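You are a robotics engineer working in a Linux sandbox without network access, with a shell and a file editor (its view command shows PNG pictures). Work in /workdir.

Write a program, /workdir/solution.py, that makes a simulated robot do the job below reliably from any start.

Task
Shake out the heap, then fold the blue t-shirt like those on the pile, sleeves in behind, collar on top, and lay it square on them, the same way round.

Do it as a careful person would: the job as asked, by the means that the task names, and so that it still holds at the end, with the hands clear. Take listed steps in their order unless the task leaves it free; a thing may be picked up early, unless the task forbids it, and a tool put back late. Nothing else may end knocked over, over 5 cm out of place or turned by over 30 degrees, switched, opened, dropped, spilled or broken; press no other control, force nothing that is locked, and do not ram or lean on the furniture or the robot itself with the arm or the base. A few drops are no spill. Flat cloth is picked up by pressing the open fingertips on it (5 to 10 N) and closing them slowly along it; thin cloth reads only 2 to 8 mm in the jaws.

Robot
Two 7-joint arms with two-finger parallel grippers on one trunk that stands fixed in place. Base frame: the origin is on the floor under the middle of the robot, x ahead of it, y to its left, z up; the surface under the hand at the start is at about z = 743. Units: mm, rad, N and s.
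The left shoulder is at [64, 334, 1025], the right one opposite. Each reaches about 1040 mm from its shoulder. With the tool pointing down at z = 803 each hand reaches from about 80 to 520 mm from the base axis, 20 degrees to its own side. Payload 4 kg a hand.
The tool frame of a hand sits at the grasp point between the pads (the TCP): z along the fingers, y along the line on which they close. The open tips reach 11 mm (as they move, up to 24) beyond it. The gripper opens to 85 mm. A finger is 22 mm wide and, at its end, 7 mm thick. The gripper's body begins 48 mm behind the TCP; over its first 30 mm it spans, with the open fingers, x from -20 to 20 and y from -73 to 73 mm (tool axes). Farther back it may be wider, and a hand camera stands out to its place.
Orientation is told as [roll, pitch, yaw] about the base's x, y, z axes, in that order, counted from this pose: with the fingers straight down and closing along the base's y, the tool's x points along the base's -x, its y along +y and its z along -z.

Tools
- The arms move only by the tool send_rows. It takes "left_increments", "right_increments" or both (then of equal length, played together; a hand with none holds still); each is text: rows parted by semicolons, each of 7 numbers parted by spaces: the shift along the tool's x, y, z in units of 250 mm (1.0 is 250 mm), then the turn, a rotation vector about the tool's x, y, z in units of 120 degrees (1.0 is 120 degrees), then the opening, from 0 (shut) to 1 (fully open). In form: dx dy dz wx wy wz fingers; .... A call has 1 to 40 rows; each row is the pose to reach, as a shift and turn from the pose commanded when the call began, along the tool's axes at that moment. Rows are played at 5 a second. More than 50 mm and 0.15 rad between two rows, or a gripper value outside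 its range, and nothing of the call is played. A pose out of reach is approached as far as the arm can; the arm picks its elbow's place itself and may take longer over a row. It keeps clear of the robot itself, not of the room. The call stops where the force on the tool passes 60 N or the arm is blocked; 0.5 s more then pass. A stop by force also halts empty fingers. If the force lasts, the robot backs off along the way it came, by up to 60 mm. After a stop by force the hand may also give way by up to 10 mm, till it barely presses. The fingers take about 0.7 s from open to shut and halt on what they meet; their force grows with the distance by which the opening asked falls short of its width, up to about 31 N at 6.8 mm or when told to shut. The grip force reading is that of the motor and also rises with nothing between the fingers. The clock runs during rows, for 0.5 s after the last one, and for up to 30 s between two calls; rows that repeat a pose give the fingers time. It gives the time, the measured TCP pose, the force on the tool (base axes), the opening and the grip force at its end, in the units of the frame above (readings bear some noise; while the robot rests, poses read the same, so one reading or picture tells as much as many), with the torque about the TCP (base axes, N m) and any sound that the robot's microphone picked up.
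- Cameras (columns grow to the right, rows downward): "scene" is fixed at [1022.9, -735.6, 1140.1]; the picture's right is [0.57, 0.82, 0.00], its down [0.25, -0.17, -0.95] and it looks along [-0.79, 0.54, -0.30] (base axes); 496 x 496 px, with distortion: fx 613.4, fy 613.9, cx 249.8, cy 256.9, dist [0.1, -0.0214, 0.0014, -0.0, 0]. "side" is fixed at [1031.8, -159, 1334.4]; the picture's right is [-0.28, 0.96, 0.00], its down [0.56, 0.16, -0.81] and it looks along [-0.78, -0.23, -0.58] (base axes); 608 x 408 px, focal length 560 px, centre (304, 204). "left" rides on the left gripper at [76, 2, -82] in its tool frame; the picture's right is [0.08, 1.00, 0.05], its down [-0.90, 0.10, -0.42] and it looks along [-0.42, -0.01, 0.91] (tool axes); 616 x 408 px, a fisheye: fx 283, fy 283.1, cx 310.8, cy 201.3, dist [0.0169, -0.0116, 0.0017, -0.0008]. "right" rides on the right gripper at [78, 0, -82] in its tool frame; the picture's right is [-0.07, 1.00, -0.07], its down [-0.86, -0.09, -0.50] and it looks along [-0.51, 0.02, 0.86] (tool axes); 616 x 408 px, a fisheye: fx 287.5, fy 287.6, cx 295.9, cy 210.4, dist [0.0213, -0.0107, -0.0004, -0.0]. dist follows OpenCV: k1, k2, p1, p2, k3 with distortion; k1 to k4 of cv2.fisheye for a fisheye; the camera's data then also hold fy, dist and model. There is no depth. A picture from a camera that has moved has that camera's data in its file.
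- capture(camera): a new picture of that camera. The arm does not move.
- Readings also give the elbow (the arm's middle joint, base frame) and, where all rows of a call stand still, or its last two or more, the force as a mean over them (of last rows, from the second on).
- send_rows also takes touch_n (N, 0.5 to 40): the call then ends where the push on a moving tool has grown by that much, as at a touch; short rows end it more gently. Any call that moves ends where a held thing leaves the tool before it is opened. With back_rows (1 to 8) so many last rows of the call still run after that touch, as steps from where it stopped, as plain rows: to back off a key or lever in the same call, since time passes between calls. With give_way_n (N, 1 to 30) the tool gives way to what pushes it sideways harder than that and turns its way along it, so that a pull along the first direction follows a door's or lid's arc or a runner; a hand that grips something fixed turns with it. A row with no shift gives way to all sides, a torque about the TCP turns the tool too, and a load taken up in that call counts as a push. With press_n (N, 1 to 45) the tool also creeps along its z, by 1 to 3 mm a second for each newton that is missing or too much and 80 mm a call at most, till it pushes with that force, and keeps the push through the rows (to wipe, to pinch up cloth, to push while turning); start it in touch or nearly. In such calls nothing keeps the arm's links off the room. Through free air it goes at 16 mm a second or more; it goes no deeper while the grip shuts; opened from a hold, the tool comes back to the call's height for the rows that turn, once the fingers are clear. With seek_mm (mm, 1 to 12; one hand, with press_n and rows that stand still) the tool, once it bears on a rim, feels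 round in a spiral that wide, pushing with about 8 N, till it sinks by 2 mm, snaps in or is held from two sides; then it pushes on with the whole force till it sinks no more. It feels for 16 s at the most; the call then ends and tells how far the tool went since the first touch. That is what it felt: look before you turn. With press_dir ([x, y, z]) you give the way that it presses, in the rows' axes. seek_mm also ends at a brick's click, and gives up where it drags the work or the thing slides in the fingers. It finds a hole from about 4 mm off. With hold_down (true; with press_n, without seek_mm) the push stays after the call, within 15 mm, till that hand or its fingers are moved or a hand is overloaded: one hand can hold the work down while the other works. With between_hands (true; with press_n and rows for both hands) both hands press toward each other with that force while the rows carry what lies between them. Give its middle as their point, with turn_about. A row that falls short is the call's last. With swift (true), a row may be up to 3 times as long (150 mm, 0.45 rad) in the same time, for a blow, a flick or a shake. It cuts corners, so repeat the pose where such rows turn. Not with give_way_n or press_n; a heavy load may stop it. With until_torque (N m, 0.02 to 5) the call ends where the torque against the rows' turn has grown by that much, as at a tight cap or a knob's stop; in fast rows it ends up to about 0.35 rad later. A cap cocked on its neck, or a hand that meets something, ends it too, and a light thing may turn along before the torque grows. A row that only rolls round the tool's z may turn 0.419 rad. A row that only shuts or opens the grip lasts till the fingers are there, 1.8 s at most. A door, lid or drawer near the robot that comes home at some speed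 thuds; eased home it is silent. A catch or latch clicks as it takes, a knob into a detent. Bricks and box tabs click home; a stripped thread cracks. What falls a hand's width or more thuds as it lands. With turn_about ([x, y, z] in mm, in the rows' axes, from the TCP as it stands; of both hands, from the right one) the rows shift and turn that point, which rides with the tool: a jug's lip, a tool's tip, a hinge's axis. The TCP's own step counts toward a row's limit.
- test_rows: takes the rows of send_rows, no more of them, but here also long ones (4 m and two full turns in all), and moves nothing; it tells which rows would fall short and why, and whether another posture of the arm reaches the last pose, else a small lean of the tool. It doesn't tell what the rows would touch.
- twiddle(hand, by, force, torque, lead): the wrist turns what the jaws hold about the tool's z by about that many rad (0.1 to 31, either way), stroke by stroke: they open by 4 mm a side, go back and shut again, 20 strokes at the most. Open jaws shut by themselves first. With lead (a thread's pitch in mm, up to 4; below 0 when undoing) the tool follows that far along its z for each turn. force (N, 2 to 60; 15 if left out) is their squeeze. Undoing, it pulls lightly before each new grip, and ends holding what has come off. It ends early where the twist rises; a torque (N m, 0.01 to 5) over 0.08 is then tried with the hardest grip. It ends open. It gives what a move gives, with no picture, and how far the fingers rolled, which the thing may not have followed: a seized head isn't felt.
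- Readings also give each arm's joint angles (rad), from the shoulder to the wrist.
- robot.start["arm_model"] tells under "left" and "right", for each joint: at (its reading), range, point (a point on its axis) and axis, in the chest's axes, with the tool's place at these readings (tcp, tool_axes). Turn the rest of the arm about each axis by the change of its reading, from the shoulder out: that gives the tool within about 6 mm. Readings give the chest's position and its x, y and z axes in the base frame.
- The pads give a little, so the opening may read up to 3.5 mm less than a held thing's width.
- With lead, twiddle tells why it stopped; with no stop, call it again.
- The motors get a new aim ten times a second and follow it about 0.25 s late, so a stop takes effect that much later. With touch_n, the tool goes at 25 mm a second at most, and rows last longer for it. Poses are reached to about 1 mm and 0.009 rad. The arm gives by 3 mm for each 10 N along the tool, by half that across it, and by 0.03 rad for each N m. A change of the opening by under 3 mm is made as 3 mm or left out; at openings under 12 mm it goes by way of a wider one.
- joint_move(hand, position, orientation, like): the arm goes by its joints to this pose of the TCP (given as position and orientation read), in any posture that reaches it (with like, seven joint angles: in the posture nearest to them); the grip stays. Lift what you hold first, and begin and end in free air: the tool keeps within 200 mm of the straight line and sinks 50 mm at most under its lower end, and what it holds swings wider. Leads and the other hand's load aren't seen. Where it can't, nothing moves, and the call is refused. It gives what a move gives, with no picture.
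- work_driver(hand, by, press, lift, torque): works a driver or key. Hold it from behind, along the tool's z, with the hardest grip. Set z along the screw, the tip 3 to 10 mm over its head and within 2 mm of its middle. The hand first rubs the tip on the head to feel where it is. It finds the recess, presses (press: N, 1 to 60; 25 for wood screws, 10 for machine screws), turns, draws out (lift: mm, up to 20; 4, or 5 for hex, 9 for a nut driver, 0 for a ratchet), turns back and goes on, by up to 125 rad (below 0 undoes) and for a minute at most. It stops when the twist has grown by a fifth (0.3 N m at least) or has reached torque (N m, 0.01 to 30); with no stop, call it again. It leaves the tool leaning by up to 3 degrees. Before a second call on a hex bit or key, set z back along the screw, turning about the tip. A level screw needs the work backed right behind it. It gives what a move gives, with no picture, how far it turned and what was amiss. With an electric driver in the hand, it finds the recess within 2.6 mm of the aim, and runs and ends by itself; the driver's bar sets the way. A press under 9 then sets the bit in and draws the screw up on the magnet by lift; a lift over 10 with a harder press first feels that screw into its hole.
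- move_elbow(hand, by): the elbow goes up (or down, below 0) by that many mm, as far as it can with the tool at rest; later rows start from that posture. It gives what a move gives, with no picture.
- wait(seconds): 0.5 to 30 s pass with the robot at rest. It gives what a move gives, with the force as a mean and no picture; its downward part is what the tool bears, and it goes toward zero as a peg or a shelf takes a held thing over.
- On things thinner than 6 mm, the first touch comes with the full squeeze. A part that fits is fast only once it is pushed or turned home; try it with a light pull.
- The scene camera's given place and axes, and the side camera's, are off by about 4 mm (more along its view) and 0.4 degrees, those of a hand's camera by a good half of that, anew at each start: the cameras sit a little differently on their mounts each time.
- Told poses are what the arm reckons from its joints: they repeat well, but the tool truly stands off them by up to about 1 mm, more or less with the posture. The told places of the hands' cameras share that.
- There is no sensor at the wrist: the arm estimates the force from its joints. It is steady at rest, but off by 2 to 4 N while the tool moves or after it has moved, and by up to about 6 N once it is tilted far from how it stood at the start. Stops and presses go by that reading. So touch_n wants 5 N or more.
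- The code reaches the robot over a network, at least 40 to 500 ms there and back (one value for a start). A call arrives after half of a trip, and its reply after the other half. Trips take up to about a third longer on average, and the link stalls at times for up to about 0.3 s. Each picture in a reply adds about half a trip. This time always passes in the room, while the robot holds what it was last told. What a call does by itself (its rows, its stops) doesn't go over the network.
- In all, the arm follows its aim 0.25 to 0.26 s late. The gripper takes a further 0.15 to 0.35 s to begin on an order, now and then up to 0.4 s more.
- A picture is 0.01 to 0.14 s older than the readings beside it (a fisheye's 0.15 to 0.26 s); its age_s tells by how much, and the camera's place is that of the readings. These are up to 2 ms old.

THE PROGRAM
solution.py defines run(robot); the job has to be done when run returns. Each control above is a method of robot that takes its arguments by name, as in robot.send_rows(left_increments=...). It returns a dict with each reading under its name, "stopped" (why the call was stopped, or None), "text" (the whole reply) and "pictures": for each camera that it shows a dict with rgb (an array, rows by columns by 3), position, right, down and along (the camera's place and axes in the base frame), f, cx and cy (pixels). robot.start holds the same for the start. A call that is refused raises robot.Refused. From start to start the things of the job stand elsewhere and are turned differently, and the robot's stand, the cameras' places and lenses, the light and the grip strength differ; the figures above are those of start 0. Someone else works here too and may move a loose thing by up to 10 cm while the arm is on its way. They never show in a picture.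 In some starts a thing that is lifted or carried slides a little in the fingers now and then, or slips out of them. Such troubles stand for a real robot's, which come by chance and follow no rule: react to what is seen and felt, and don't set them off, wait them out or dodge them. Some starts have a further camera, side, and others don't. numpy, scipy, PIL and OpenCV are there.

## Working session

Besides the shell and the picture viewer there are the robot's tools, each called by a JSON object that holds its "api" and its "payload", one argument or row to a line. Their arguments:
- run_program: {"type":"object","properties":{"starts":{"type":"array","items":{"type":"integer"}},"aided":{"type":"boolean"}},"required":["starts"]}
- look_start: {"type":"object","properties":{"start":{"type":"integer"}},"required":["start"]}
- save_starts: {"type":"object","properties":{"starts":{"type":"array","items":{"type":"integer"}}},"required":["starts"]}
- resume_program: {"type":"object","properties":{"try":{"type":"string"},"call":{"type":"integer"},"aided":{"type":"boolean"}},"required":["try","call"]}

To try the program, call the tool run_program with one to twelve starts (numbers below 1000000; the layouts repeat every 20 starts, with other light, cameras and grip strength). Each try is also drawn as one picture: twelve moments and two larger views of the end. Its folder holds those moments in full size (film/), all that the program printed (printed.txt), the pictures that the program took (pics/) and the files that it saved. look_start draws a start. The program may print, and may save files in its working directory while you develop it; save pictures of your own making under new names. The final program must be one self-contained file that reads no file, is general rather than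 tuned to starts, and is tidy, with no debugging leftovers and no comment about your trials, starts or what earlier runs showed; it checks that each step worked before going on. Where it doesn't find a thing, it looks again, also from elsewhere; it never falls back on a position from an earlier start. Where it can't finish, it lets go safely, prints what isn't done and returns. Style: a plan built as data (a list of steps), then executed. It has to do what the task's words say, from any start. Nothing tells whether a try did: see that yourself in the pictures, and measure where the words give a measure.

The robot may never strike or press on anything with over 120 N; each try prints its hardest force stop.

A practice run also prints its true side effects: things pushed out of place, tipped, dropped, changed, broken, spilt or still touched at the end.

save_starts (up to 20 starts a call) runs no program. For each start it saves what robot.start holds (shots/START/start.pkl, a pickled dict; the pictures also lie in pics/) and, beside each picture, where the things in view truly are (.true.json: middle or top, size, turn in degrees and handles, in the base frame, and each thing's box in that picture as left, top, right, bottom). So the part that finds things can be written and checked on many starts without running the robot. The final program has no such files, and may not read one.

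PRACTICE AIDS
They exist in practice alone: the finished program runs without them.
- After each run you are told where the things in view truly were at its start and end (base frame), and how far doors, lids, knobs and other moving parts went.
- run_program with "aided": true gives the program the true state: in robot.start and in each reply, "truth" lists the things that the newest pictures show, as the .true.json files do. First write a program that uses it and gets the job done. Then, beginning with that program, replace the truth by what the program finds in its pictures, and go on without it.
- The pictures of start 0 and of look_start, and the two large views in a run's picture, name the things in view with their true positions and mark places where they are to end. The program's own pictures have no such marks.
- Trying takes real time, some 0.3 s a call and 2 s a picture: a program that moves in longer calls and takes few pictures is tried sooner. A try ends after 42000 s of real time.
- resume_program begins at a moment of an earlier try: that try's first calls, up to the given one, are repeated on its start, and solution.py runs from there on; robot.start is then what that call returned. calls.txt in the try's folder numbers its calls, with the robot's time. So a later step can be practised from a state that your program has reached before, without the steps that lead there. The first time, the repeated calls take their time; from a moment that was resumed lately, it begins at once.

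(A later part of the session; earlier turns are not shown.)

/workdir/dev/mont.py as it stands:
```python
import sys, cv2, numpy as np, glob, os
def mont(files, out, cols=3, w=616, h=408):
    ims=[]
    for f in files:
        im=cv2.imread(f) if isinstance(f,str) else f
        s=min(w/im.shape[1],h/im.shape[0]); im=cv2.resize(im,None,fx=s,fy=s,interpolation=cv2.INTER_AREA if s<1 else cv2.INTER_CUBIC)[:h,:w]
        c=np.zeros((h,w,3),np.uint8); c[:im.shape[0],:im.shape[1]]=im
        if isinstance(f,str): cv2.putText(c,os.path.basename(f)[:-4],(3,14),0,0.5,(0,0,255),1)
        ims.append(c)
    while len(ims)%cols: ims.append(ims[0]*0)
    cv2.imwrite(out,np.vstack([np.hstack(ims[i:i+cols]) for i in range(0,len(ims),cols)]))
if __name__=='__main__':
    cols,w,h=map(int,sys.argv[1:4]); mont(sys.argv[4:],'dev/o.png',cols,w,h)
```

```bash
cd /workdir; cat dev/sum.sh dev/sl.py dev/top.py dev/tv.py dev/mk.sh dev/dbg.py; sh dev/sum.sh 035
```

```text
for d in /workdir/runs/$1*; do echo "== ${d##*/} $(grep -o ' R[0-9]* ' $d/log.txt | tail -1)"; grep -E '^(fit|HOLD|width|SETBACK|pair)' $d/log.txt | awk '/^fit/{printf "\n #%s m%.1f a%s %s",$2,$3,$4,substr($5,1,1)} /^pair/{sub(/.*\] /,""); f=$1} /^HOLD/{printf " >%s/%s f%d",$2,$3,f} /^width/{printf " w%d",$2} /^SETBACK/{printf " !%s",$NF}' | tr -d '\n' | sed 's/None//g'; echo; done
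import glob,re,sys,numpy as np
for f in sorted(sum((glob.glob(f'/workdir/runs/{p}*/log.txt') for p in sys.argv[1:]),[])):
    L=open(f).read().split('\n')
    for i,l in enumerate(L):
        if l.startswith('HOLD') and 'trail' not in l:
            out=[];p=None
            for k in L[i+1:i+14]:
                if k.startswith(('pile','SETBACK')):
                    if k[0]=='S': out.append('SLIP')
                    break
                if k.startswith('width'): out.append('W'+k.split()[1].split('.')[0])
                w=re.findall(r' w([\d.]+)',k); P=re.findall(r'[lr]\[([-\d, ]+)\]',k)
                if w and float(w[0])<20:
                    out.append('/'.join(w[:2]))
                    if p is None and len(P)==2: p=int(np.linalg.norm(np.subtract(*[eval(q) for q in P]))); F=re.findall(r' F([-\d.]+)',k)
            print(f.split('/')[3][-2:],l[5:],p,F,L[i-1].split('(',1)[-1][:5],L[i-1].split('(')[-1][:4],' '.join(out))
"""top.py pkl... : true state of the stacked shirt in the pile's frame"""
import sys,pickle,json,numpy as np
sys.path.insert(0,'/workdir/dev')
from main import Frame
def pile_frame(f):
    n=int(f.split('start')[1].split('/')[0])%20
    T=[t for t in json.load(open(f'/workdir/shots/{n}/pics/000_left.true.json'))['things'] if t['name'].startswith('folded')][0]
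    return Frame(T['centre'][:2],np.radians(T['yaw']+90)),T
if __name__=='__main__':
  for f in sys.argv[1:]:
    cams,table=pickle.load(open(f,'rb')); fr,T=pile_frame(f)
    t=[t for t in cams[0]['truth'] if t['name']=='blue t-shirt'][0]
    L=lambda p: [int(round(v)) for v in fr.local(np.array(p[:2]))]
    print(f[5:-4],'box',[L(c) for c in t['corners']],'own',[L(c) for c in t['own_corners']],'N',L(t['neck']),'top',int(t['top_z']-table-49),t['lies_open'])
  if len(sys.argv)==2: print(t,T)
"""tv.py COLS SIZE pkl... : top views of the pile, in the pile's frame (1 px = 300/SIZE mm)"""
import sys,pickle,numpy as np,cv2
sys.path.insert(0,'/workdir/dev')
from top import pile_frame
from mont import mont
def view(f,S,z=None):
    cams,table=pickle.load(open(f,'rb')); fr,T=pile_frame(f); c=cams[0]
    g=(np.arange(S)-S/2)*-320/S; V,U=np.meshgrid(g,g,indexing='ij')
    P=fr.origin+U[...,None]*fr.left+V[...,None]*fr.ahead
    rays=np.dstack([P,np.full(U.shape,table+(z or 75))])-c['position']
    x,y,d=(rays@c[k] for k in('right','down','along')); off=np.hypot(x,y)+1e-9; th=np.arctan2(off,d)
    s=th*np.polyval([*c['dist'][::-1],1],th**2)/off
    im=cv2.remap(c['rgb'][...,::-1],(c['f']*x*s+c['cx']).astype('f4'),(c['fy']*y*s+c['cy']).astype('f4'),cv2.INTER_CUBIC).copy()
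    px=lambda u,v:(int(S/2-u*S/320),int(S/2-v*S/320))
    cv2.rectangle(im,px(94.5,114.5),px(-94.5,-114.5),(0,255,0),1)
    for t in c.get('truth') or []:
        if t['name']=='blue t-shirt':
            for n,p in zip('hhssN',t['own_corners']+[t['neck']]): cv2.putText(im,n,tuple(np.add(px(*fr.local(np.array(p[:2]))),(-4,4))),0,0.45,(0,255,255),1)
    cv2.putText(im,f[5:-4].replace('_start',':'),(3,14),0,0.5,(0,0,255),1)
    return im
if __name__=='__main__':
    S=int(sys.argv[2]); mont([view(f,S) for f in sys.argv[3:]],'/workdir/dev/o.png',int(sys.argv[1]),S,S)
cd /workdir
if [ "$1" = final ]; then grep -v '# DEV$' dev/main.py | cat -s > /tmp/s.py; grep -v '# DEV$' dev/main.py > solution.py; else cat dev/main.py $1 > solution.py; fi
python3 -m py_compile solution.py
_pp=Job.pair_poses
def pp(self,*g):
    try: return _pp(self,*g)
    except Setback as e:
        note('no pair',g[0][0],g[1][0],e); raise
Job.pair_poses=pp
== 035_start100  R2610 
 #3 m24.5 a0.27 F >trail/ f0 #4 m20.7 a0.42 F >/0 f17 w478 #5 m23.2 a0.53 F >/1 f60 w320 #6 m10.7 a0.85 T >4/2 f77 w327 #7 m7.8 a0.87 F >0/3 f-84 w251 #8 m4.5 a0.90 F
== 035_start102  R2761 
 #3 m21.6 a0.37 F >/0 f29 w418 #4 m21.8 a0.55 T >/1 f52 w339 #5 m7.3 a0.90 F >3/2 f61 w331 #6 m4.8 a0.94 T >1/3 f-45 w265 #7 m5.2 a0.90 T >0/4 f27 w251 #8 m3.6 a0.91 F >0/5 f27 w251 #9 m3.9 a0.92 F !pile
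== 035_start103  R2406 
 #3 m22.8 a0.29 F >/0 f20 w415 #4 m22.8 a0.49 F >/1 f92 w219 #5 m11.4 a0.72 T >1/2 f23 w269 #6 m5.8 a0.88 T >0/3 f33 w251 #7 m4.8 a0.92 F !pile
== 035_start105  R4456 
 #3 m22.9 a0.31 F >/0 f6 w396 #4 m15.4 a0.74 T >1/1 f-72 w267 #5 m13.8 a0.75 T >1/2 f26 !fingers #6 m20.7 a0.42 F >/0 f31 w477 #7 m22.7 a0.45 F >trail/ f31 #8 m21.3 a0.38 F >/0 f43 w501 #9 m21.1 a0.65 T >/1 f35 w499 #10 m21.9 a0.66 T >trail/ f35 #11 m24.0 a0.40 F >/0 f48 w455 #12 m18.0 a0.66 F >/1 f-96 w326 #13 m17.2 a0.76 F >/2 f-56 w199 #14 m14.3 a0.75 F >4/3 f-53 !fingers #15 m26.7 a0.24 F >/0 f-70 w379 #16 m15.2 a0.58 F >/1 f118 w343 #17 m10.7 a0.90 T >1/2 f-51 w252 #18 m7.3 a0.86 T >0/3 f24 w251 #19 m7.6 a0.87 F >0/4 f27 w251 #20 m6.2 a0.92 F >1/5 f25 w300 #21 m6.8 a0.89 T >0/6 f16 w253 #22 m10.1 a0.80 F >2/7 f27 w252 #23 m10.6 a0.82 F >2/8 f40 !cloth
== 035_start106  R2754 
 #3 m22.1 a0.32 F >/0 f20 w405 #4 m21.3 a0.34 F >/1 f47 !fingers #5 m23.3 a0.24 F >/0 f22 w331 #6 m28.4 a0.36 T >/1 f65 !fingers #7 m21.8 a0.44 F >/0 f36 w484 #8 m18.8 a0.59 F >/1 f-91 w239 #9 m9.1 a0.81 F >1/2 f60 !fingers
== 035_start107  R2337 
 #3 m23.1 a0.29 F >/0 f19 w338 #4 m21.1 a0.48 F >/1 f98 w285 #5 m8.1 a0.87 T >0/2 f41 w251 #6 m3.9 a0.94 F !pile
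== 035_start110  R3287 
 #3 m22.8 a0.29 F >/0 f40 w412 #4 m20.9 a0.54 T >/1 f67 w317 #5 m18.3 a0.66 F >/2 f-76 w294 #6 m19.1 a0.68 F >/3 f29 w316 #7 m18.3 a0.70 F >/4 f-46 w207 #8 m15.7 a0.72 F >1/5 f41 w339 #9 m19.2 a0.77 T >trail/ f41 #10 m26.4 a0.37 T >/0 f23 w414 #11 m17.5 a0.66 F >/1 f-85 w300 #12 m9.1 a0.83 F >2/2 f-72 w251 #13 m5.9 a0.88 F !flat
== 035_start111  R3970 
 #3 m23.6 a0.31 T >/0 f31 w455 #4 m23.2 a0.56 T >/1 f84 w207 #5 m14.8 a0.60 T >/2 f33 !fingers #6 m21.8 a0.42 F >/0 f18 w507 #7 m19.6 a0.66 T >/1 f85 w284 #8 m10.2 a0.71 F >1/2 f38 w288 #9 m5.2 a0.91 T >0/3 f27 w251 #10 m9.1 a0.84 F >1/4 f29 !fingers #11 m22.4 a0.42 F >/0 f35 w507 #12 m21.4 a0.59 T >/1 f83 w285 #13 m12.1 a0.69 F >1/2 f40 w277 #14 m7.4 a0.83 T >0/3 f26 w251 #15 m5.7 a0.92 F >0/4 f29 w251 #16 m3.8 a0.96 F >1/5 f25 w294 #17 m3.6 a0.97 T >0/6 f27 w251 #18 m8.6 a0.84 F >0/7 f27 w251 #19 m8.4 a0.88 F >2/8 f27 w253 #20 m9.1 a0.86 F >2/9 f25 w255 #21 m9.2 a0.89 F !flat
== 035_start113  R2797 
 #3 m22.6 a0.29 F >trail/ f0 #4 m23.5 a0.32 F >/0 f22 w472 #5 m22.6 a0.42 F >/1 f-95 w282 #6 m11.0 a0.73 F >4/2 f-49 w352 #7 m5.1 a0.93 F >0/3 f-81 w251 #8 m3.8 a0.99 F
== 035_start114  R2572 
 #3 m22.4 a0.32 F >trail/ f0 #4 m20.5 a0.40 F >/0 f19 w498 #5 m18.3 a0.70 F >/1 f89 w199 #6 m11.7 a0.68 F >1/2 f49 w293 #7 m3.6 a0.97 F >4/3 f-55 w342 #8 m6.0 a0.93 F >0/4 f-73 w251 #9 m4.8 a0.96 F
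== 035_start115  R2650 
 #3 m23.1 a0.26 F >/0 f30 w361 #4 m21.0 a0.47 F >/1 f87 w280 #5 m9.5 a0.83 T >1/2 f34 w304 #6 m6.3 a0.90 T >0/3 f28 w251 #7 m4.8 a0.92 F >0/4 f27 w251 #8 m4.5 a0.95 F
== 035_start119  R4001 
 #3 m21.1 a0.37 F >/0 f-2 w393 #4 m17.3 a0.57 T >/1 f114 w167 #5 m14.4 a0.66 F >4/2 f-50 w378 #6 m13.6 a0.65 F >5/3 f5 w353 #7 m5.5 a0.92 T >0/4 f105 !fingers #8 m21.5 a0.46 F >/0 f42 w480 #9 m21.3 a0.49 F >/1 f57 w397 #10 m25.4 a0.38 F >trail/ f57 #11 m20.8 a0.37 F >/0 f20 w507 #12 m23.4 a0.47 T >/1 f56 w358 #13 m10.9 a0.74 F >2/2 f-67 w251 #14 m8.6 a0.81 F >0/3 f24 w251 #15 m5.2 a0.95 F >0/4 f43 w251 #16 m4.9 a0.96 F !pile
```

```bash
cd /workdir; python3 dev/sl.py 035; for d in runs/035*; do echo $d; grep -E '^(packet|motif|  T )' $d/log.txt; done; python3 dev/tv.py 4 400 runs/035*/top*.pkl
```

```text
00 None 0 421 ['1.6', '5.2'] 0.56  0.24 4.8/3.6 4.5/3.6 3.6 4.5/3.6 4.5/3.6 W478 4.5/3.6
00 None 1 276 ['3.8', '5.8'] 0.56  0.00 4.5/4.5 3.9/4.5 3.9 3.9/3.9 3.9/3.9 W320 4.8/3.9
00 4 2 295 ['4.6', '5.7'] 0.04  0.00 4.5/3.9 4.5/3.6 3.9 4.5/3.6 4.5/3.6 W327 4.5/3.6
00 0 3 244 ['4.5', '9.2'] 0.64  0.00 3.3/3.6 2.7/3.6 W251 2.7/3.6
02 None 0 378 ['5.3', '4.2'] 0.36  0.04 3.2/3.2 3.2/3.2 3.2 3.2/3.2 3.2/3.2 W418 3.2/3.2
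02 None 1 313 ['4.3', '7.5'] 0.16  0.00 3.6/4.0 3.6/4.0 3.6 3.6/3.6 3.6/3.6 W339 3.2/3.6
02 3 2 307 ['5.3', '4.3'] 0.12  0.16 3.6/4.0 3.2/3.6 3.6 3.2/3.6 3.2/3.6 W331 3.2/3.6
02 1 3 260 ['5.5', '10.6'] 0.08  0.00 4.0/4.0 4.0/3.6 3.6 4.0/3.6 4.0/3.6 W265 4.0/3.6
02 0 4 243 ['5.4', '6.1'] 0.48  0.24 2.0/2.9 2.0/2.9 W251 2.0/2.9
02 0 5 243 ['8.5', '6.8'] 0.16  0.00 2.9/5.6 2.3/3.2 W251 2.3/3.2
03 None 0 343 ['2.5', '5.1'] 0.88  0.32 4.0/3.2 4.0/2.9 2.9 4.0/2.9 4.0/2.9 W415 4.0/2.9
03 None 1 217 ['3.6', '8.6'] 0.28  0.00 4.0/4.0 4.0/3.6 3.6 4.0/3.6 4.0/3.6 W219 4.0/3.6
03 1 2 219 ['8.0', '3.7'] 0.24  0.00 4.3/3.6 4.0/3.6 3.6 4.0/3.6 4.0/3.6 W269 4.0/3.6
03 0 3 243 ['5.1', '2.7'] 0.44  0.24 2.0/4.0 2.0/3.6 W251 2.0/2.9
05 None 0 334 ['3.7', '5.9'] 0.92  0.24 3.2/4.1 2.7/3.5 3.5 2.7/3.5 2.7/3.5 W396 2.4/3.5
05 1 1 263 ['4.3', '10.0'] 0.56  0.00 3.5/5.1 3.5/4.3 4.9 3.5/4.3 3.5/4.3 W267 3.5/4.3
05 1 2 261 ['4.5', '8.3'] 0.24  0.00 6.8/4.3 4.3/4.3 4.1 SLIP
05 None 0 426 ['4.6', '4.7'] 0.32  0.16 4.3/3.5 4.3/3.5 3.5 4.3/3.5 4.3/3.5 W477 4.3/3.5
05 None 0 421 ['5.2', '5.7'] 0.36  0.08 4.1/4.1 3.5/4.1 4.1 3.5/4.1 3.5/4.1 W501 3.5/4.1
05 None 1 365 ['3.4', '4.3'] 0.72  0.12 7.3/3.5 3.5/3.5 3.5 3.5/3.5 3.5/3.5 W499 3.5/3.5
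05 None 0 368 ['2.2', '7.3'] 0.68  0.16 2.7/10.0 2.7/9.7 9.7 2.7/9.7 2.7/9.7 W455 2.7/8.9
05 None 1 285 ['2.9', '12.2'] 0.84  0.00 3.5/4.9 3.2/3.5 3.5 3.5/3.5 3.5/3.5 W326 3.5/3.5
05 None 2 192 ['5.4', '10.9'] 0.20  0.00 4.3/4.9 2.7/4.3 4.3 2.7/4.3 2.7/4.3 W199 2.7/4.3
05 4 3 261 ['6.3', '10.7'] 0.20  0.00 3.5/5.9 3.2/5.1 0.0 SLIP
05 None 0 255 ['5.3', '7.2'] 0.52  0.00 3.2/2.4 3.2/1.9 2.4 3.2/2.4 3.2/2.4 W379 3.2/2.7
05 None 1 229 ['2.6', '7.7'] 0.52  0.00 5.7/4.3 5.7/4.3 3.5 4.3/3.5 4.3/3.5 W343 4.3/3.5
05 1 2 247 ['3.9', '14.5'] 0.12  0.00 3.5/4.9 3.5/3.2 3.2 3.2/3.2 3.2/3.2 W252 3.2/3.2
05 0 3 243 ['3.4', '5.8'] 0.52  0.24 3.5/1.9 2.4/1.9 W251 2.4/1.9
05 0 4 244 ['5.3', '8.8'] 0.24  0.00 2.4/2.4 2.4/2.4 W251 2.4/2.4
05 1 5 269 ['3.7', '5.9'] 0.40  0.12 3.5/4.9 3.5/4.9 4.9 3.5/4.9 3.5/4.9 W300 3.5/4.9
05 0 6 246 ['2.3', '5.2'] 0.56  0.12 2.4/2.7 2.4/1.9 W253 2.4/1.6
05 2 7 245 ['4.5', '9.1'] 0.28  0.00 3.5/5.1 3.2/2.4 W252 2.4/2.4
05 2 8 249 ['3.4', '6.9'] 0.40  0.00 5.7/0.0 SLIP
06 None 0 302 ['3.3', '9.0'] 0.84  0.20 6.1/6.1 4.7/4.3 4.0 4.3/4.0 4.3/4.0 W405 4.3/4.0
06 None 1 272 ['4.4', '9.1'] 0.56  0.00 4.7/6.5 4.7/5.0 4.7 SLIP
06 None 0 268 ['3.7', '3.9'] 0.92  0.08 2.9/6.5 2.9/6.5 6.5 2.9/6.5 2.9/6.5 W331 2.9/6.5
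06 None 1 233 ['1.7', '5.5'] 0.60  0.00 3.2/3.6 3.2/3.6 3.6 SLIP
06 None 0 416 ['5.1', '5.0'] 0.36  0.08 3.2/3.6 3.2/3.6 3.6 3.2/3.6 3.2/3.6 W484 3.2/3.6
06 None 1 215 ['2.5', '4.8'] 0.92  0.00 4.0/2.5 3.6/2.9 2.9 3.6/2.9 3.6/2.9 W239 3.6/2.5
06 1 2 213 ['3.2', '3.8'] 0.36  0.08 4.0/3.2 3.6/3.2 3.2 SLIP
07 None 0 276 ['6.5', '3.7'] 0.64  0.08 2.7/1.5 2.7/1.5 1.5 2.7/1.5 2.7/1.5 W338 2.7/1.5
07 None 1 265 ['7.9', '6.6'] 0.00  0.00 3.4/4.2 3.4/3.4 3.4 3.4/3.4 3.4/3.4 W285 3.4/3.4
07 0 2 243 ['8.1', '5.9'] 0.24  0.20 2.3/3.0 1.9/2.7 W251 1.9/2.7
10 None 0 367 ['4.0', '6.0'] 0.64  0.04 4.1/5.9 4.1/5.1 5.1 4.1/5.1 4.1/5.1 W412 4.1/5.1
10 None 1 303 ['5.7', '6.9'] 0.52  0.00 7.6/4.3 7.3/4.3 4.3 7.3/4.3 7.3/4.3 W317 6.8/4.1
10 None 2 261 ['2.6', '12.3'] 0.68  0.00 3.5/8.1 3.5/7.6 7.6 3.5/7.6 3.5/7.6 W294 3.2/7.6
10 None 3 280 ['6.6', '4.4'] 0.48  0.00 4.3/8.4 4.3/8.1 8.1 4.3/8.1 4.3/8.1 W316 4.1/7.6
10 None 4 188 ['6.8', '13.0'] 0.32  0.00 4.1/4.3 4.1/4.1 4.1 4.1/4.1 4.1/4.1 W207 4.1/3.5
10 1 5 221 ['5.7', '6.6'] 0.48  0.00 3.5/4.3 3.5/4.3 4.3 3.5/4.3 3.5/4.3 W339 3.5/4.3
10 None 0 393 ['4.3', '7.0'] 0.48  0.08 4.3/8.1 4.1/7.3 7.3 4.1/7.3 4.1/7.3 W414 4.1/6.5
10 None 1 251 ['4.8', '9.7'] 0.76  0.00 3.5/4.3 3.2/4.1 4.1 3.2/4.1 3.2/4.1 W300 3.2/4.1
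10 2 2 244 ['4.2', '14.6'] 0.52  0.00 2.4/7.6 2.4/3.2 W251 2.4/3.2
11 None 0 385 ['4.5', '2.9'] 0.68  0.20 3.9/4.4 3.9/4.4 3.9 3.9/3.9 3.9/4.4 W455 3.9/3.9
11 None 1 190 ['4.4', '8.6'] 0.68  0.00 4.4/3.9 3.9/3.9 3.9 3.9/3.9 3.9/3.9 W207 3.9/3.9
11 None 2 202 ['2.5', '6.8'] 0.72  0.00 4.7/3.9 4.4/3.9 3.9 SLIP
11 None 0 447 ['4.5', '5.8'] 0.40  0.12 3.6/3.6 3.6/3.6 3.6 3.6/3.6 3.6/3.6 W507 3.6/3.6
11 None 1 253 ['3.1', '6.0'] 0.84  0.00 3.9/3.1 3.6/3.1 3.1 3.6/3.1 3.6/3.1 W284 3.6/3.1
11 1 2 273 ['3.1', '5.9'] 0.84  0.24 3.1/3.6 3.1/3.1 3.1 3.1/3.1 3.1/3.1 W288 3.1/3.1
11 0 3 244 ['2.9', '4.6'] 0.84  0.24 2.3/5.2 2.3/3.1 W251 2.3/3.1
11 1 4 269 ['2.5', '4.8'] 0.68  0.20 4.7/4.4 4.4/4.4 3.9 SLIP
11 None 0 478 ['4.6', '5.3'] 0.32  0.12 4.4/3.1 3.9/3.1 3.1 3.9/3.1 3.9/3.1 W507 3.9/3.1
11 None 1 253 ['2.8', '4.9'] 0.72  0.00 4.4/3.6 3.9/3.1 3.1 3.9/3.1 3.9/3.1 W285 3.9/3.1
11 1 2 259 ['4.8', '4.5'] 0.76  0.16 3.1/3.9 3.1/3.9 3.9 3.1/3.9 3.1/3.9 W277 3.1/3.9
11 0 3 244 ['4.9', '5.6'] 0.84  0.20 2.3/3.1 2.3/2.9 W251 2.3/2.9
11 0 4 244 ['3.8', '6.7'] 0.64  0.00 2.3/2.9 2.3/2.9 W251 2.3/2.9
11 1 5 275 ['2.1', '4.7'] 0.68  0.20 3.1/4.4 3.1/4.4 4.4 3.1/4.4 3.1/4.4 W294 3.1/4.4
11 0 6 245 ['4.2', '4.1'] 0.92  0.28 2.9/3.1 2.9/3.1 W251 2.9/3.1
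11 0 7 244 ['3.3', '9.5'] 0.48  0.00 2.9/8.3 2.9/3.6 W251 2.9/3.6
11 2 8 246 ['4.2', '7.4'] 0.60  0.00 2.9/8.1 2.9/3.6 W253 2.9/3.6
11 2 9 248 ['4.3', '7.2'] 0.68  0.00 3.6/7.3 3.6/3.6 W255 3.6/3.6
13 None 0 325 ['2.1', '5.7'] 0.80  0.00 3.2/3.5 3.2/3.5 4.3 3.2/4.3 3.2/4.3 W472 3.2/4.9
13 None 1 228 ['2.1', '8.3'] 1.00  0.00 2.9/4.9 2.9/4.9 5.2 2.9/5.2 2.9/5.2 W282 2.9/5.2
13 4 2 319 ['4.0', '10.5'] 0.32  0.00 3.5/4.1 3.5/3.5 3.5 3.2/3.5 3.2/3.5 W352 3.2/3.5
13 0 3 244 ['4.6', '8.9'] 0.84  0.00 2.9/2.9 2.3/2.3 W251 2.3/2.3
14 None 0 463 ['4.8', '1.6'] 0.60  0.44 4.1/4.1 4.1/4.1 4.1 4.1/4.1 4.1/4.1 W498 4.1/4.1
14 None 1 196 ['4.4', '7.8'] 0.44  0.00 3.0/5.9 3.0/5.2 4.1 3.0/4.1 3.0/4.1 W199 3.0/4.1
14 1 2 274 ['4.3', '5.9'] 0.40  0.16 3.0/4.4 3.0/4.4 4.4 3.0/4.4 3.0/4.4 W293 3.0/4.4
14 4 3 313 ['4.6', '9.6'] 0.40  0.00 3.3/7.0 3.3/3.7 3.7 3.3/3.7 3.3/3.7 W342 3.0/3.7
14 0 4 244 ['4.6', '11.9'] 0.72  0.00 2.2/6.3 2.2/3.3 W251 2.2/3.3
15 None 0 293 ['6.5', '5.9'] 0.76  0.24 3.4/8.4 3.4/8.0 8.0 3.4/8.0 3.4/8.0 W361 3.4/7.6
15 None 1 253 ['4.9', '6.2'] 0.08  0.00 4.6/4.6 4.6/4.2 4.2 4.6/4.2 4.6/4.2 W280 4.2/4.2
15 1 2 273 ['5.5', '8.6'] 0.08  0.00 5.7/4.9 5.3/4.2 4.2 3.0/4.2 3.0/4.2 W304 3.0/4.2
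15 0 3 243 ['6.6', '4.1'] 0.40  0.28 2.7/3.4 2.3/3.0 W251 2.3/3.0
15 0 4 244 ['7.9', '7.5'] 0.12  0.00 2.7/4.9 2.3/2.7 W251 2.3/2.7
19 None 0 324 ['4.7', '7.9'] 0.84  0.00 3.2/8.4 3.2/7.2 7.2 3.2/7.2 3.2/7.2 W393 3.2/6.8
19 None 1 162 ['7.2', '11.3'] 0.36  0.00 4.4/4.0 4.0/3.6 3.6 4.0/3.6 4.0/3.6 W167 4.0/3.6
19 4 2 380 ['7.3', '19.4'] 0.24  0.00 6.0/7.2 4.0/6.4 6.4 4.0/6.0 4.0/6.0 W378 4.0/4.4
19 5 3 320 ['6.2', '6.2'] 0.60  0.00 2.8/4.0 2.8/4.0 4.0 2.8/4.0 2.8/4.0 W353 2.8/4.0
19 0 4 244 ['8.0', '6.2'] 0.16  0.00 0.8/6.0 0.0/2.4 SLIP
19 None 0 404 ['8.0', '5.9'] 0.20  0.12 5.6/4.4 4.8/4.4 4.4 4.4/4.4 4.4/4.4 W480 4.4/4.4
19 None 1 309 ['7.0', '5.4'] 0.24  0.00 3.6/3.6 3.6/3.6 3.6 3.6/3.6 3.6/3.6 W397 3.6/3.6
19 None 0 450 ['5.9', '4.1'] 0.44  0.32 4.0/4.4 4.0/4.4 4.4 4.0/4.4 4.0/4.4 W507 4.0/4.0
19 None 1 337 ['5.5', '6.2'] 0.28  0.00 7.2/4.0 7.2/3.6 4.0 6.8/3.6 6.8/3.6 W358 6.4/3.6
19 2 2 242 ['5.3', '15.3'] 0.40  0.00 2.0/2.4 2.0/2.4 W251 1.6/2.4
19 0 3 243 ['8.1', '10.3'] 0.16  0.00 3.2/6.8 3.2/2.4 W251 3.2/2.4
19 0 4 244 ['6.4', '7.5'] 0.52  0.00 2.8/2.4 2.8/2.4 W251 2.8/2.4
runs/035_start100
packet [ 463.2 -483.8] 0.71 186.72 209.19 0.90
  T hem [[51, -107, -38], [-54, -74, -13], [-16, -45, -31], [50, 27, -36], [1, -91, -45], [30, -11, 281]] 4.91
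  T above [[64, 127, -17], [-60, 122, -9], [-17, 123, 26], [47, 153, 101], [6, 163, -22], [-63, 149, 162]] 187.91
  T laid [[74, 101, 9], [-86, 81, 16], [-14, 45, 5], [51, -16, 19], [8, 103, 2], [-63, -67, 16]] 42.91
motif [  4.2 -13.6] [-4.1  2.2] 4.78 12.34
runs/035_start102
packet [ 465.3 -457.3] 3.85 183.18 212.03 0.90
  T hem [[-4, -93, -40], [-61, -80, -32], [-5, -11, -28], [37, 35, -41], [-5, -100, -42], [27, -10, 283]] -0.89
  T above [[46, 128, -7], [-37, 132, 7], [6, 142, 63], [44, 164, 107], [12, 143, -22], [-63, 149, 162]] 190.11
  T laid [[61, 84, 26], [-40, 65, 21], [3, 18, 8], [43, -18, 33], [10, 105, 7], [-63, -66, 16]] 44.11
motif [10.2 -9.7] [13.4  1.6] 2.00 22.64
runs/035_start103
packet [ 490.2 -475.9] -5.76 184.55 226.11 0.87
  T hem [[13, -81, -41], [-6, -86, -39], [-9, 8, -25], [51, -20, -34], [18, -98, -43], [37, -10, 283]] 2.65
  T above [[55, 132, 2], [-23, 142, -1], [-8, 142, 63], [52, 136, 39], [10, 151, -34], [-63, 150, 162]] 191.65
  T laid [[69, 76, 9], [-22, 79, 8], [-5, 27, 13], [64, 45, 18], [20, 119, -5], [-63, -67, 16]] 46.65
motif [15.5 15.2] [ 7.3 10. ] 4.00 15.00
runs/035_start105
runs/035_start106
runs/035_start107
packet [ 505.7 -368.2] 1.55 187.69 210.78 0.89
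  T hem [[28, -104, -30], [3, -91, -38], [0, 12, -30], [34, 16, -34], [3, -94, -41], [24, -6, 283]] 5.23
  T above [[69, 122, -12], [-6, 132, 4], [6, 146, 56], [45, 151, 79], [8, 153, -31], [-63, 150, 162]] 189.23
  T laid [[92, 75, 3], [-8, 80, 9], [9, 68, 11], [52, 12, 25], [17, 119, 0], [-63, -67, 16]] 43.23
motif [14.7  7.1] [ 7.5 10.7] 1.88 16.00
runs/035_start110
runs/035_start111
runs/035_start113
packet [ 450.4 -563.3] 5.02 171.20 216.04 0.93
  T hem [[9, -100, -40], [-10, -96, -41], [29, -36, -28], [34, 4, -28], [1, -91, -44], [33, -7, 284]] -1.00
  T above [[63, 136, -18], [-17, 143, -13], [52, 139, 35], [38, 151, 68], [8, 161, -23], [-63, 150, 162]] 190.00
  T laid [[67, 102, 9], [-21, 100, 13], [53, 51, 15], [39, 27, 16], [4, 113, 5], [-63, -67, 16]] 45.00
motif [ -5.8 -12.4] [3.4 3.1] 1.74 9.05
runs/035_start114
packet [ 448.7 -509.7] 2.55 195.66 212.53 0.94
  T hem [[50, -100, -28], [-49, -94, -25], [39, -36, -35], [27, 2, -37], [-14, -101, -40], [24, 1, 280]] 8.55
  T above [[59, 135, -13], [-67, 134, -8], [36, 134, 44], [26, 151, 77], [-11, 162, -30], [-63, 149, 162]] 190.55
  T laid [[74, 97, 8], [-85, 84, 4], [39, 44, 7], [24, 9, 16], [-8, 114, 1], [-63, -67, 16]] 43.55
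motif [-11.   -8.9] [-1.2  2.8] -2.39 16.08
runs/035_start115
packet [ 522.5 -411. ] 0.22 171.75 218.17 0.94
  T hem [[3, -109, -45], [-14, -112, -44], [-42, 24, -36], [31, 15, -32], [0, -94, -45], [22, -27, 283]] 7.82
  T above [[62, 122, -21], [-50, 122, -30], [-45, 152, 88], [43, 137, 83], [11, 151, -25], [-63, 150, 162]] 189.82
  T laid [[63, 104, 11], [-50, 116, 11], [-47, 2, 18], [46, 2, 16], [16, 109, 9], [-63, -67, 16]] 43.82
motif [ 16.6 -16.6] [6.1 6.5] 5.53 16.45
runs/035_start119
packet [ 455.3 -454.3] 4.67 193.76 218.94 0.91
  T hem [[49, -113, -42], [-15, -93, -39], [49, -28, -28], [-21, 9, -35], [-9, -102, -40], [24, -10, 284]] 3.10
  T above [[103, 137, -26], [-44, 136, -12], [45, 134, 38], [-18, 162, 77], [-9, 167, -32], [-63, 149, 162]] 184.10
  T laid [[123, 104, -28], [-50, 98, 9], [45, 53, 9], [-20, 13, 24], [0, 122, 0], [-63, -66, 16]] 39.10
motif [ 1.5 -6.6] [4.2 7.7] 3.68 21.60
```

View /workdir/dev/o.png

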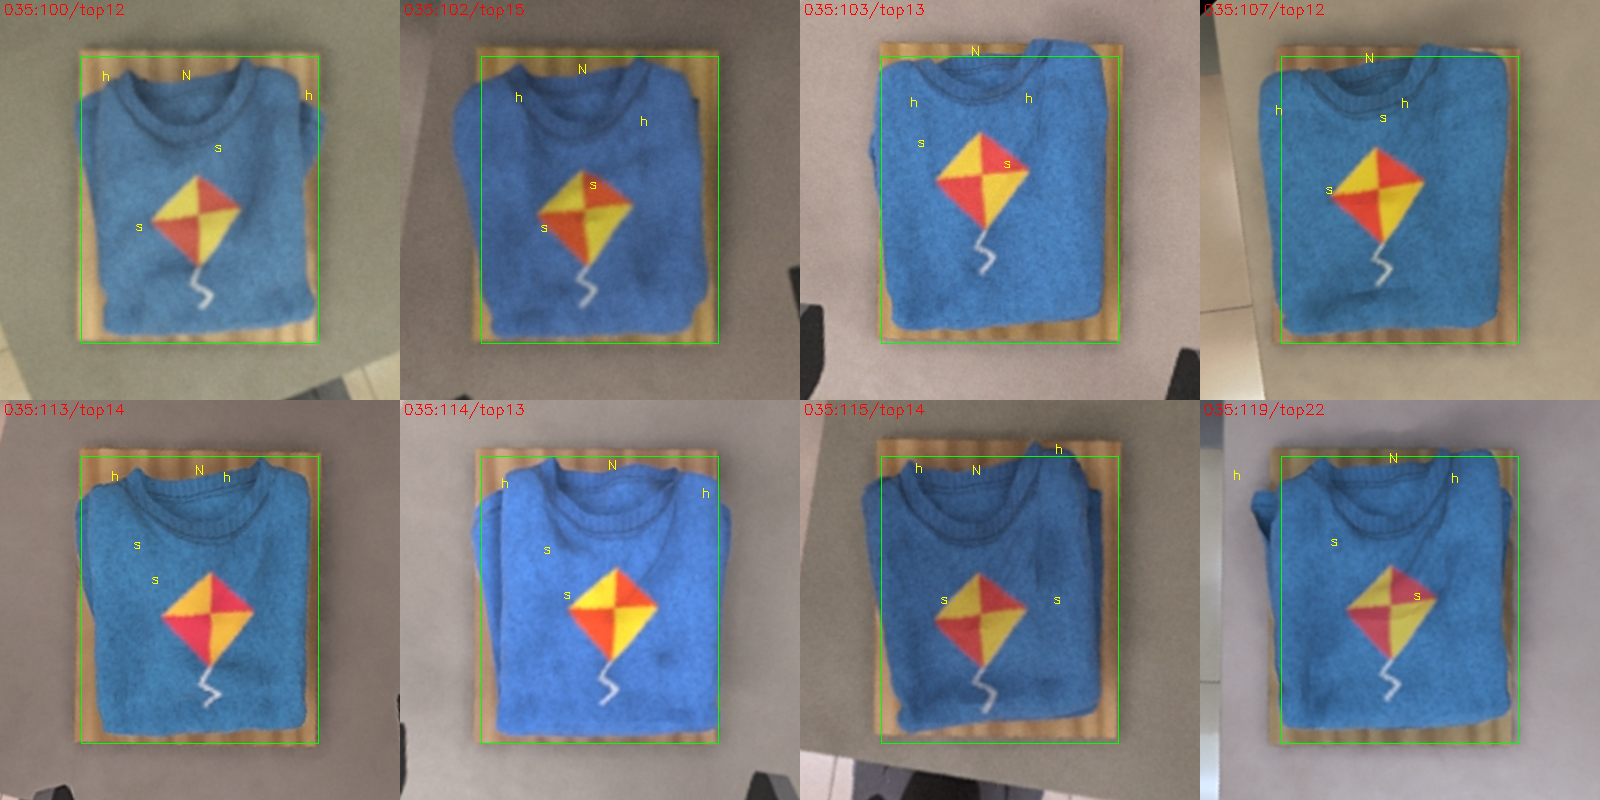

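```bash
cd /workdir; python3 dev/top.py runs/035*/top*.pkl; python3 dev/top.py runs/035_start100/top*.pkl | tail -1
```

```text
035_start100/top12 box [[-93, -93], [-83, 102], [110, 80], [82, -107]] own [[75, 99], [-87, 84], [-15, 42], [49, -21]] N [11, 100] top 40 0.28
035_start102/top15 box [[86, -111], [-76, -103], [-70, 102], [102, 94]] own [[65, 82], [-35, 63], [6, 12], [45, -22]] N [15, 104] top 38 0.28
035_start103/top13 box [[80, -106], [-77, -88], [-75, 117], [104, 102]] own [[70, 78], [-23, 81], [-6, 29], [63, 46]] N [20, 119] top 32 0.29
035_start107/top12 box [[-73, -94], [-86, 112], [109, 94], [85, -107]] own [[97, 71], [-4, 77], [13, 66], [56, 8]] N [25, 114] top 36 0.29
035_start113/top14 box [[80, -104], [-84, -97], [-87, 104], [101, 91]] own [[68, 99], [-21, 98], [50, 44], [35, 16]] N [1, 104] top 35 0.27
035_start114/top13 box [[84, -103], [-98, -101], [-94, 97], [76, 103]] own [[76, 93], [-84, 85], [42, 40], [26, 4]] N [-9, 107] top 35 0.3
035_start115/top14 box [[77, -110], [-85, -86], [-59, 118], [116, 92]] own [[66, 105], [-47, 121], [-46, 0], [45, 0]] N [19, 103] top 41 0.27
035_start119/top22 box [[90, -99], [-94, -92], [-81, 114], [131, 100]] own [[131, 100], [-43, 98], [52, 47], [-14, 4]] N [6, 113] top 31 0.3
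{'name': 'blue t-shirt', 'centre': [514.0, -42.0, 806.0], 'corners': [[401.0, -103.0, 806.0], [587.0, -163.0, 801.0], [635.0, 25.0, 790.0], [451.0, 66.0, 809.0]], 'top_z': 832.0, 'own_corners': [[640.0, -14.0, 800.0], [568.0, -160.0, 806.0], [555.0, -78.0, 797.0], [519.0, 4.0, 813.0]], 'lies_open': 0.28, 'neck': [618.0, -74.0, 794.0]} {'name': 'folded blue t-shirt', 'centre': [521.0, -49.0, 782.0], 'size': [189.0, 229.0, 21.0], 'yaw': -111.0, 'tilt': 0, 'foot_top_z': [771.0, 792.0], 'box': [263, 22, 475, 235]}
```

```bash
cd /workdir; for n in 105 106 111 119; do echo == $n; grep -B5 'SETBACK.*\(fingers\|cloth\)' runs/035_start$n/log.txt | cut -c1-250; done; for p in 016 017 018 019 020 021 022 023; do python3 dev/sl.py $p > /tmp/x; echo $p $(wc -l < /tmp/x) $(grep -c SLIP /tmp/x); grep SLIP /tmp/x; done
```

```text
== 105
  elbows 0.43 0.33 None
  166 R1065 l[394, -368, 763] e1 F0.0 w49.1 J0.4,1.2,-0.6 r[510, -602, 766] e5 F0.3 w50.5 J0.3,0.8,-1.0 
  168 R1093 l[394, -368, 728] e6 F4.5 w6.8 J0.4,1.1,-0.6 r[510, -602, 731] e4 F8.3 w4.3 J0.3,0.8,-1.0 
  172 R1144 l[596, -251, 1192] e2 F-1.9 w4.3 J0.3,1.2,-0.3 r[721, -480, 1192] e2 F1.2 w4.3 J0.4,1.6,-1.4 
  174 R1176 r[797, -620, 1192] e124 F-0.2 w4.1 J0.4,1.5,-1.4 stopped in row 6 (right hand): the force on the tool changed by as much as was asked; the 
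SETBACK the shirt is not in the fingers
--
  elbows 0.08 0.14 None
  535 R3155 l[606, -214, 763] e3 F0.0 w50.0 J0.1,1.2,0.6 r[395, -368, 766] e7 F1.7 w50.0 J0.1,0.4,0.3 
  538 R3181 l[606, -214, 728] e6 F6.3 w3.5 J0.1,1.2,0.6 r[395, -368, 731] e5 F10.7 w5.9 J0.1,0.3,0.3 
  542 R3213 l[566, -290, 1192] e1 F-2.1 w3.2 J0.4,1.2,-1.0 r[691, -520, 1192] e2 F2.5 w5.1 J0.0,1.6,1.7 
  546 R3237 r[768, -661, 1192] e90 F0.3 w0.0 J0.0,1.5,1.8 stopped in row 9 (right hand): the held thing left the tool; the commanded pose is now the
SETBACK the shirt is not in the fingers
--
  897 R4407 l[377, -451, 798] e1 F-1.8 w37.5 J0.3,1.0,-0.0 r[538, -642, 801] e1 F1.5 w37.5 J0.2,1.0,-0.4 
  elbows 0.31 0.18 None
  901 R4413 l[377, -451, 763] e1 F-1.7 w37.5 J0.3,1.0,-0.0 r[538, -642, 766] e1 F-0.7 w37.5 J0.2,0.9,-0.4 
  904 R4433 l[377, -451, 728] e6 F3.4 w5.7 J0.3,0.9,-0.0 r[538, -642, 731] e6 F6.9 w0.0 J0.2,0.8,-0.4 
  907 R4450 l[377, -451, 798] e3 F-1.2 w38.3 J0.3,1.1,-0.1 r[538, -642, 801] e0 F1.7 w38.1 J0.2,1.0,-0.4 
SETBACK the fingers missed the cloth
== 106
  elbows 0.29 0.05 None
  141 R974 l[361, -496, 768] e4 F-1.5 w49.7 J0.3,0.8,-0.2 r[561, -681, 770] e3 F0.9 w50.0 J0.0,1.0,1.0 
  144 R1017 l[361, -496, 733] e5 F4.4 w4.7 J0.3,0.7,-0.2 r[561, -681, 735] e7 F9.1 w6.5 J0.0,1.0,1.0 
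  148 R1090 l[566, -356, 1197] e2 F-1.5 w4.7 J0.1,1.0,0.5 r[697, -595, 1197] e1 F-1.5 w5.0 J0.1,1.5,0.5 
  151 R1149 r[773, -736, 1197] e102 F-1.9 w4.7 J0.1,1.4,0.5 stopped in row 7 (left hand): the held thing left the tool; the commanded pose is now the 
SETBACK the shirt is not in the fingers
--
  elbows 0.20 0.19 None
  244 R1808 l[366, -517, 768] e2 F-2.1 w50.4 J0.2,0.7,0.1 r[578, -614, 770] e7 F0.0 w51.5 J0.2,1.0,0.6 
  247 R1834 l[366, -517, 733] e5 F1.7 w3.2 J0.2,0.7,0.1 r[578, -614, 735] e4 F5.5 w3.6 J0.2,0.9,0.6 
  250 R1872 l[566, -346, 1197] e2 F-3.3 w3.2 J0.1,1.0,1.0 r[678, -551, 1197] e1 F-2.2 w3.6 J0.3,1.7,-0.2 
  255 R1915 r[754, -692, 1197] e53 F-2.6 w3.6 J0.3,1.4,-0.1 stopped in row 14 (left hand): the held thing left the tool; the commanded pose is now the
SETBACK the shirt is not in the fingers
--
  elbows 0.14 0.01 None
  401 R2540 l[605, -281, 768] e2 F-1.1 w50.0 J0.1,1.0,0.5 r[790, -387, 770] e6 F1.8 w50.0 J0.0,1.3,0.3 
  405 R2563 l[605, -281, 733] e6 F3.2 w4.0 J0.1,1.0,0.5 r[790, -387, 735] e4 F3.8 w3.2 J0.0,1.2,0.4 
  409 R2598 l[566, -357, 1197] e3 F-2.3 w3.6 J0.1,1.0,0.9 r[668, -544, 1197] e3 F-0.9 w3.2 J0.1,1.7,0.1 
  413 R2632 r[744, -685, 1197] e63 F-1.8 w3.2 J0.1,1.5,0.2 stopped in row 12 (left hand): the held thing left the tool; the commanded pose is now the
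SETBACK the shirt is not in the fingers
== 111
  elbows 0.01 0.13 None
  168 R1114 l[342, -551, 770] e3 F-1.7 w51.5 J0.0,0.6,-0.1 r[454, -720, 772] e6 F1.7 w49.9 J0.1,0.9,-0.6 
  171 R1144 l[342, -551, 735] e5 F2.5 w4.7 J0.0,0.5,-0.1 r[454, -720, 737] e5 F6.8 w3.9 J0.1,0.8,-0.6 
  175 R1202 l[566, -415, 1199] e2 F0.7 w4.4 J-0.1,0.8,0.3 r[663, -593, 1199] e1 F0.9 w3.9 J0.2,1.7,-1.1 
  178 R1240 r[739, -733, 1199] e96 F0.5 w3.9 J0.2,1.5,-1.0 stopped in row 8 (left hand): the held thing left the tool; the commanded pose is now the 
SETBACK the shirt is not in the fingers
--
  elbows -0.06 0.16 None
  396 R2368 l[663, -347, 770] e1 F-2.5 w49.1 J-0.1,0.7,0.6 r[795, -582, 772] e1 F1.2 w48.9 J0.2,1.2,-0.0 
  399 R2392 l[663, -347, 735] e7 F2.5 w4.7 J-0.1,0.6,0.6 r[795, -582, 737] e4 F4.8 w4.4 J0.1,1.1,-0.0 
  403 R2425 l[566, -419, 1199] e2 F-0.2 w4.4 J0.2,0.8,0.2 r[695, -656, 1199] e2 F-0.2 w4.4 J0.1,1.5,0.1 
  406 R2448 r[772, -796, 1199] e102 F0.9 w3.9 J0.1,1.3,0.2 stopped in row 7 (left hand): the held thing left the tool; the commanded pose is now the 
SETBACK the shirt is not in the fingers
== 119
  249 R1770 l[403, -327, 811] e4 F0.5 w38.0 J0.4,1.4,-0.9 r[638, -261, 813] e3 F2.1 w38.0 J0.1,1.0,0.2 
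  elbows 0.39 0.14 None
  252 R1772 l[403, -327, 776] e5 F0.5 w38.0 J0.4,1.4,-0.9 r[638, -261, 778] e3 F0.5 w38.0 J0.1,1.0,0.2 
  255 R1798 l[403, -327, 741] e6 F8.0 w0.8 J0.4,1.3,-0.9 r[638, -261, 743] e5 F6.2 w6.0 J0.1,0.9,0.2 
  258 R1833 l[581, -270, 1205] e75 F2.8 w0.0 J0.2,1.2,0.5 r[698, -484, 1205] e73 F0.5 w2.4 J0.4,1.5,-0.7 clock: 258.5 left_gripper_width: 0.0 left_grasp_force: 16.1 left_joint angles: [0.93, 0.756, 0.164, 0.548, -0.131, 1.237, 0.546] right_gripper_wi
SETBACK the shirt is not in the fingers
016 72 13
24 0 1 201 ['2.7', '5.3'] 0.40  0.00 1.9/4.4 1.9/3.0 SLIP
24 None 3 413 ['0.8', '5.9'] 0.60  0.16 4.8/3.7 4.8/3.7 SLIP
28 None 0 393 ['4.7', '4.1'] 0.60  0.08 3.3/4.8 3.3/4.8 SLIP
28 None 1 165 ['2.4', '6.6'] 0.44  0.00 2.2/4.4 2.2/4.1 SLIP
28 None 1 161 ['2.4', '4.9'] 0.40  0.00 2.2/3.3 2.2/3.3 SLIP
30 None 0 393 ['1.0', '3.5'] 0.40  0.04 7.1/2.7 7.1/2.7 2.7 SLIP
31 None 1 243 ['-1.7', '5.4'] 0.60  0.00 2.4/3.7 2.4/3.7 SLIP
31 None 1 365 ['1.9', '4.4'] 0.88  0.20 4.4/4.1 3.7/3.7 SLIP
31 None 1 281 ['0.7', '6.8'] 0.80  0.00 3.7/4.1 3.1/3.7 SLIP
33 None 0 359 ['0.8', '7.0'] 0.80  0.20 4.4/5.1 4.4/5.1 4.8 SLIP
33 None 2 281 ['-0.1', '6.8'] 0.56  0.00 2.5/3.2 2.5/3.2 SLIP
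33 None 1 369 ['3.4', '4.9'] 0.52  0.00 3.6/4.0 3.6/3.6 SLIP
36 None 2 272 ['3.0', '2.2'] 0.48  0.00 4.3/4.0 4.0/3.6 3.6 SLIP
017 69 11
40 None 0 435 ['2.7', '4.6'] 0.28  0.08 3.6/4.0 3.2/4.0 SLIP
40 None 0 449 ['3.4', '5.8'] 0.32  0.12 4.0/3.6 4.0/4.0 SLIP
43 None 1 273 ['1.4', '6.7'] 0.92  0.00 3.1/5.7 2.7/4.8 0.0 SLIP
43 None 1 242 ['3.7', '2.6'] 0.36  0.00 4.0/4.0 4.0/4.0 SLIP
46 3 1 348 ['5.3', '8.9'] 0.44  0.00 6.8/7.6 6.4/7.2 7.2 6.4/7.2 6.4/7.2 W352 6.4/7.2 SLIP
46 None 0 375 ['5.5', '4.5'] 0.60  0.12 5.2/5.6 4.4/4.8 4.8 4.4/4.8 4.4/4.8 W405 4.4/4.8 SLIP
50 0 7 246 ['4.4', '3.7'] 0.64  0.16 0.0/2.9 SLIP
53 0 2 230 ['1.2', '7.8'] 0.32  0.00 1.6/5.7 1.6/2.4 SLIP
53 None 0 439 ['4.8', '1.7'] 0.48  0.16 3.5/3.2 3.5/3.2 3.2 3.5/3.2 3.5/3.2 W507 3.5/3.2 SLIP
54 None 1 257 ['2.6', '6.6'] 0.40  0.00 3.7/4.4 3.7/4.4 SLIP
54 None 0 444 ['2.9', '4.0'] 0.48  0.24 3.0/3.3 3.0/3.3 SLIP
018 0 0
019 67 2
62 None 0 341 ['0.5', '3.0'] 0.52  0.04 4.0/3.2 3.6/3.2 3.2 SLIP
73 None 0 319 ['5.2', '6.6'] 1.00  0.20 4.9/8.5 4.3/6.8 6.5 SLIP
020 0 0
021 0 0
022 0 0
023 87 8
81 3 2 308 ['4.1', '4.7'] 0.28  0.20 3.1/3.6 3.1/3.6 3.6 0.0/3.6 SLIP
84 1 2 254 ['2.9', '7.3'] 0.48  0.00 7.6/4.8 6.9/4.8 4.8 SLIP
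85 0 3 243 ['4.6', '10.3'] 0.40  0.00 2.5/8.1 2.8/0.0 SLIP
85 0 3 243 ['4.5', '5.4'] 0.28  0.12 0.0/3.1 SLIP
91 None 1 253 ['3.4', '7.0'] 0.84  0.00 6.8/4.3 6.1/3.6 3.6 SLIP
91 None 0 386 ['5.2', '4.8'] 0.60  0.12 6.1/5.8 4.7/5.8 0.0 SLIP
91 1 3 234 ['3.8', '10.6'] 0.56  0.00 4.7/4.0 4.3/3.6 3.2 0.0/3.6 SLIP
96 2 4 249 ['1.1', '1.6'] 0.36  0.24 2.0/4.0 2.0/4.0 0.0 SLIP
```

```bash
cd /workdir; ls runs/035_start106 runs/035_start106/pics | head -40; head -c 1500 runs/035_start106/calls.txt; grep -h -o 'left_grasp_force: [0-9.]*\|right_grasp_force: [0-9.]*' runs/035*/log.txt | sort | uniq -c
```

```text
runs/035_start106:
all01.pkl
calls.txt
film
film.png
log.txt
map02.pkl
map03.pkl
map04.pkl
map05.pkl
map06.pkl
map07.pkl
map08.pkl
map09.pkl
pics
printed.txt
solution.py

runs/035_start106/pics:
000_left.json
000_left.png
000_right.json
000_right.png
000_scene.json
000_scene.png
000_side.json
000_side.png
003_right.json
003_right.png
005_right.json
005_right.png
008_right.json
008_right.png
010_right.json
010_right.png
012_right.json
012_right.png
015_right.json
015_right.png
017_right.json
1 6.1 s send_rows
2 6.4 s capture
3 9.1 s send_rows
4 9.4 s capture
5 12.2 s send_rows
6 12.4 s capture
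7 14.3 s send_rows
8 14.6 s capture
9 16.8 s send_rows
10 17.1 s capture
11 19.4 s send_rows
12 19.8 s capture
13 21.8 s send_rows
14 22.1 s capture
15 26.0 s send_rows
16 29.3 s send_rows
17 30.7 s send_rows
18 34.0 s send_rows
19 36.7 s send_rows
20 38.2 s send_rows
21 40.2 s send_rows
22 40.5 s capture
23 42.5 s send_rows
24 42.9 s capture
25 45.5 s send_rows
26 45.8 s capture
27 48.1 s send_rows
28 48.4 s capture
29 51.5 s send_rows
30 54.4 s send_rows
31 56.4 s send_rows
32 59.2 s send_rows
33 61.4 s send_rows
34 66.1 s send_rows
35 67.7 s send_rows
36 72.0 s send_rows
37 72.3 s capture
38 74.3 s send_rows
39 74.6 s capture
40 78.1 s send_rows
41 78.4 s capture
42 80.7 s send_rows
43 81.1 s capture
44 81.9 s test_rows
45 86.8 s send_rows
46 87.9 s move_elbow
47 89.4 s move_elbow
48 91.0 s send_rows
49 94.4 s send_rows
50 97.6 s send_rows
51 103.5 s send_rows
52 104.5 s send_rows
53 107.1 s send_rows
54 112.5 s send_rows
55 114.3 s send_rows
56 119.3 s send_rows
57 119.6 s capture
58 121.7 s send_rows
59 122.0 s capture
60 125.3 s send_rows
61 125.7 s capture
62 128.0 s send_rows
63 128.3 s capture
64 131.1 s send_rows
65 131.4 s capture
66 132.2 s test_rows
67 137.0 s send_rows
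68 138.1 s move_elbow
69 139.8 s move_elbow
70 141.4 s send_rows
71 144.2 s send_rows
72 148.2 s send_rows
73 151.3 s send_rows
74 151.7 s capture
75 152.1 s capture
76 154.7 s send_rows
77 159.      1 left_grasp_force: 16.1
      1 right_grasp_force: 29.9
```

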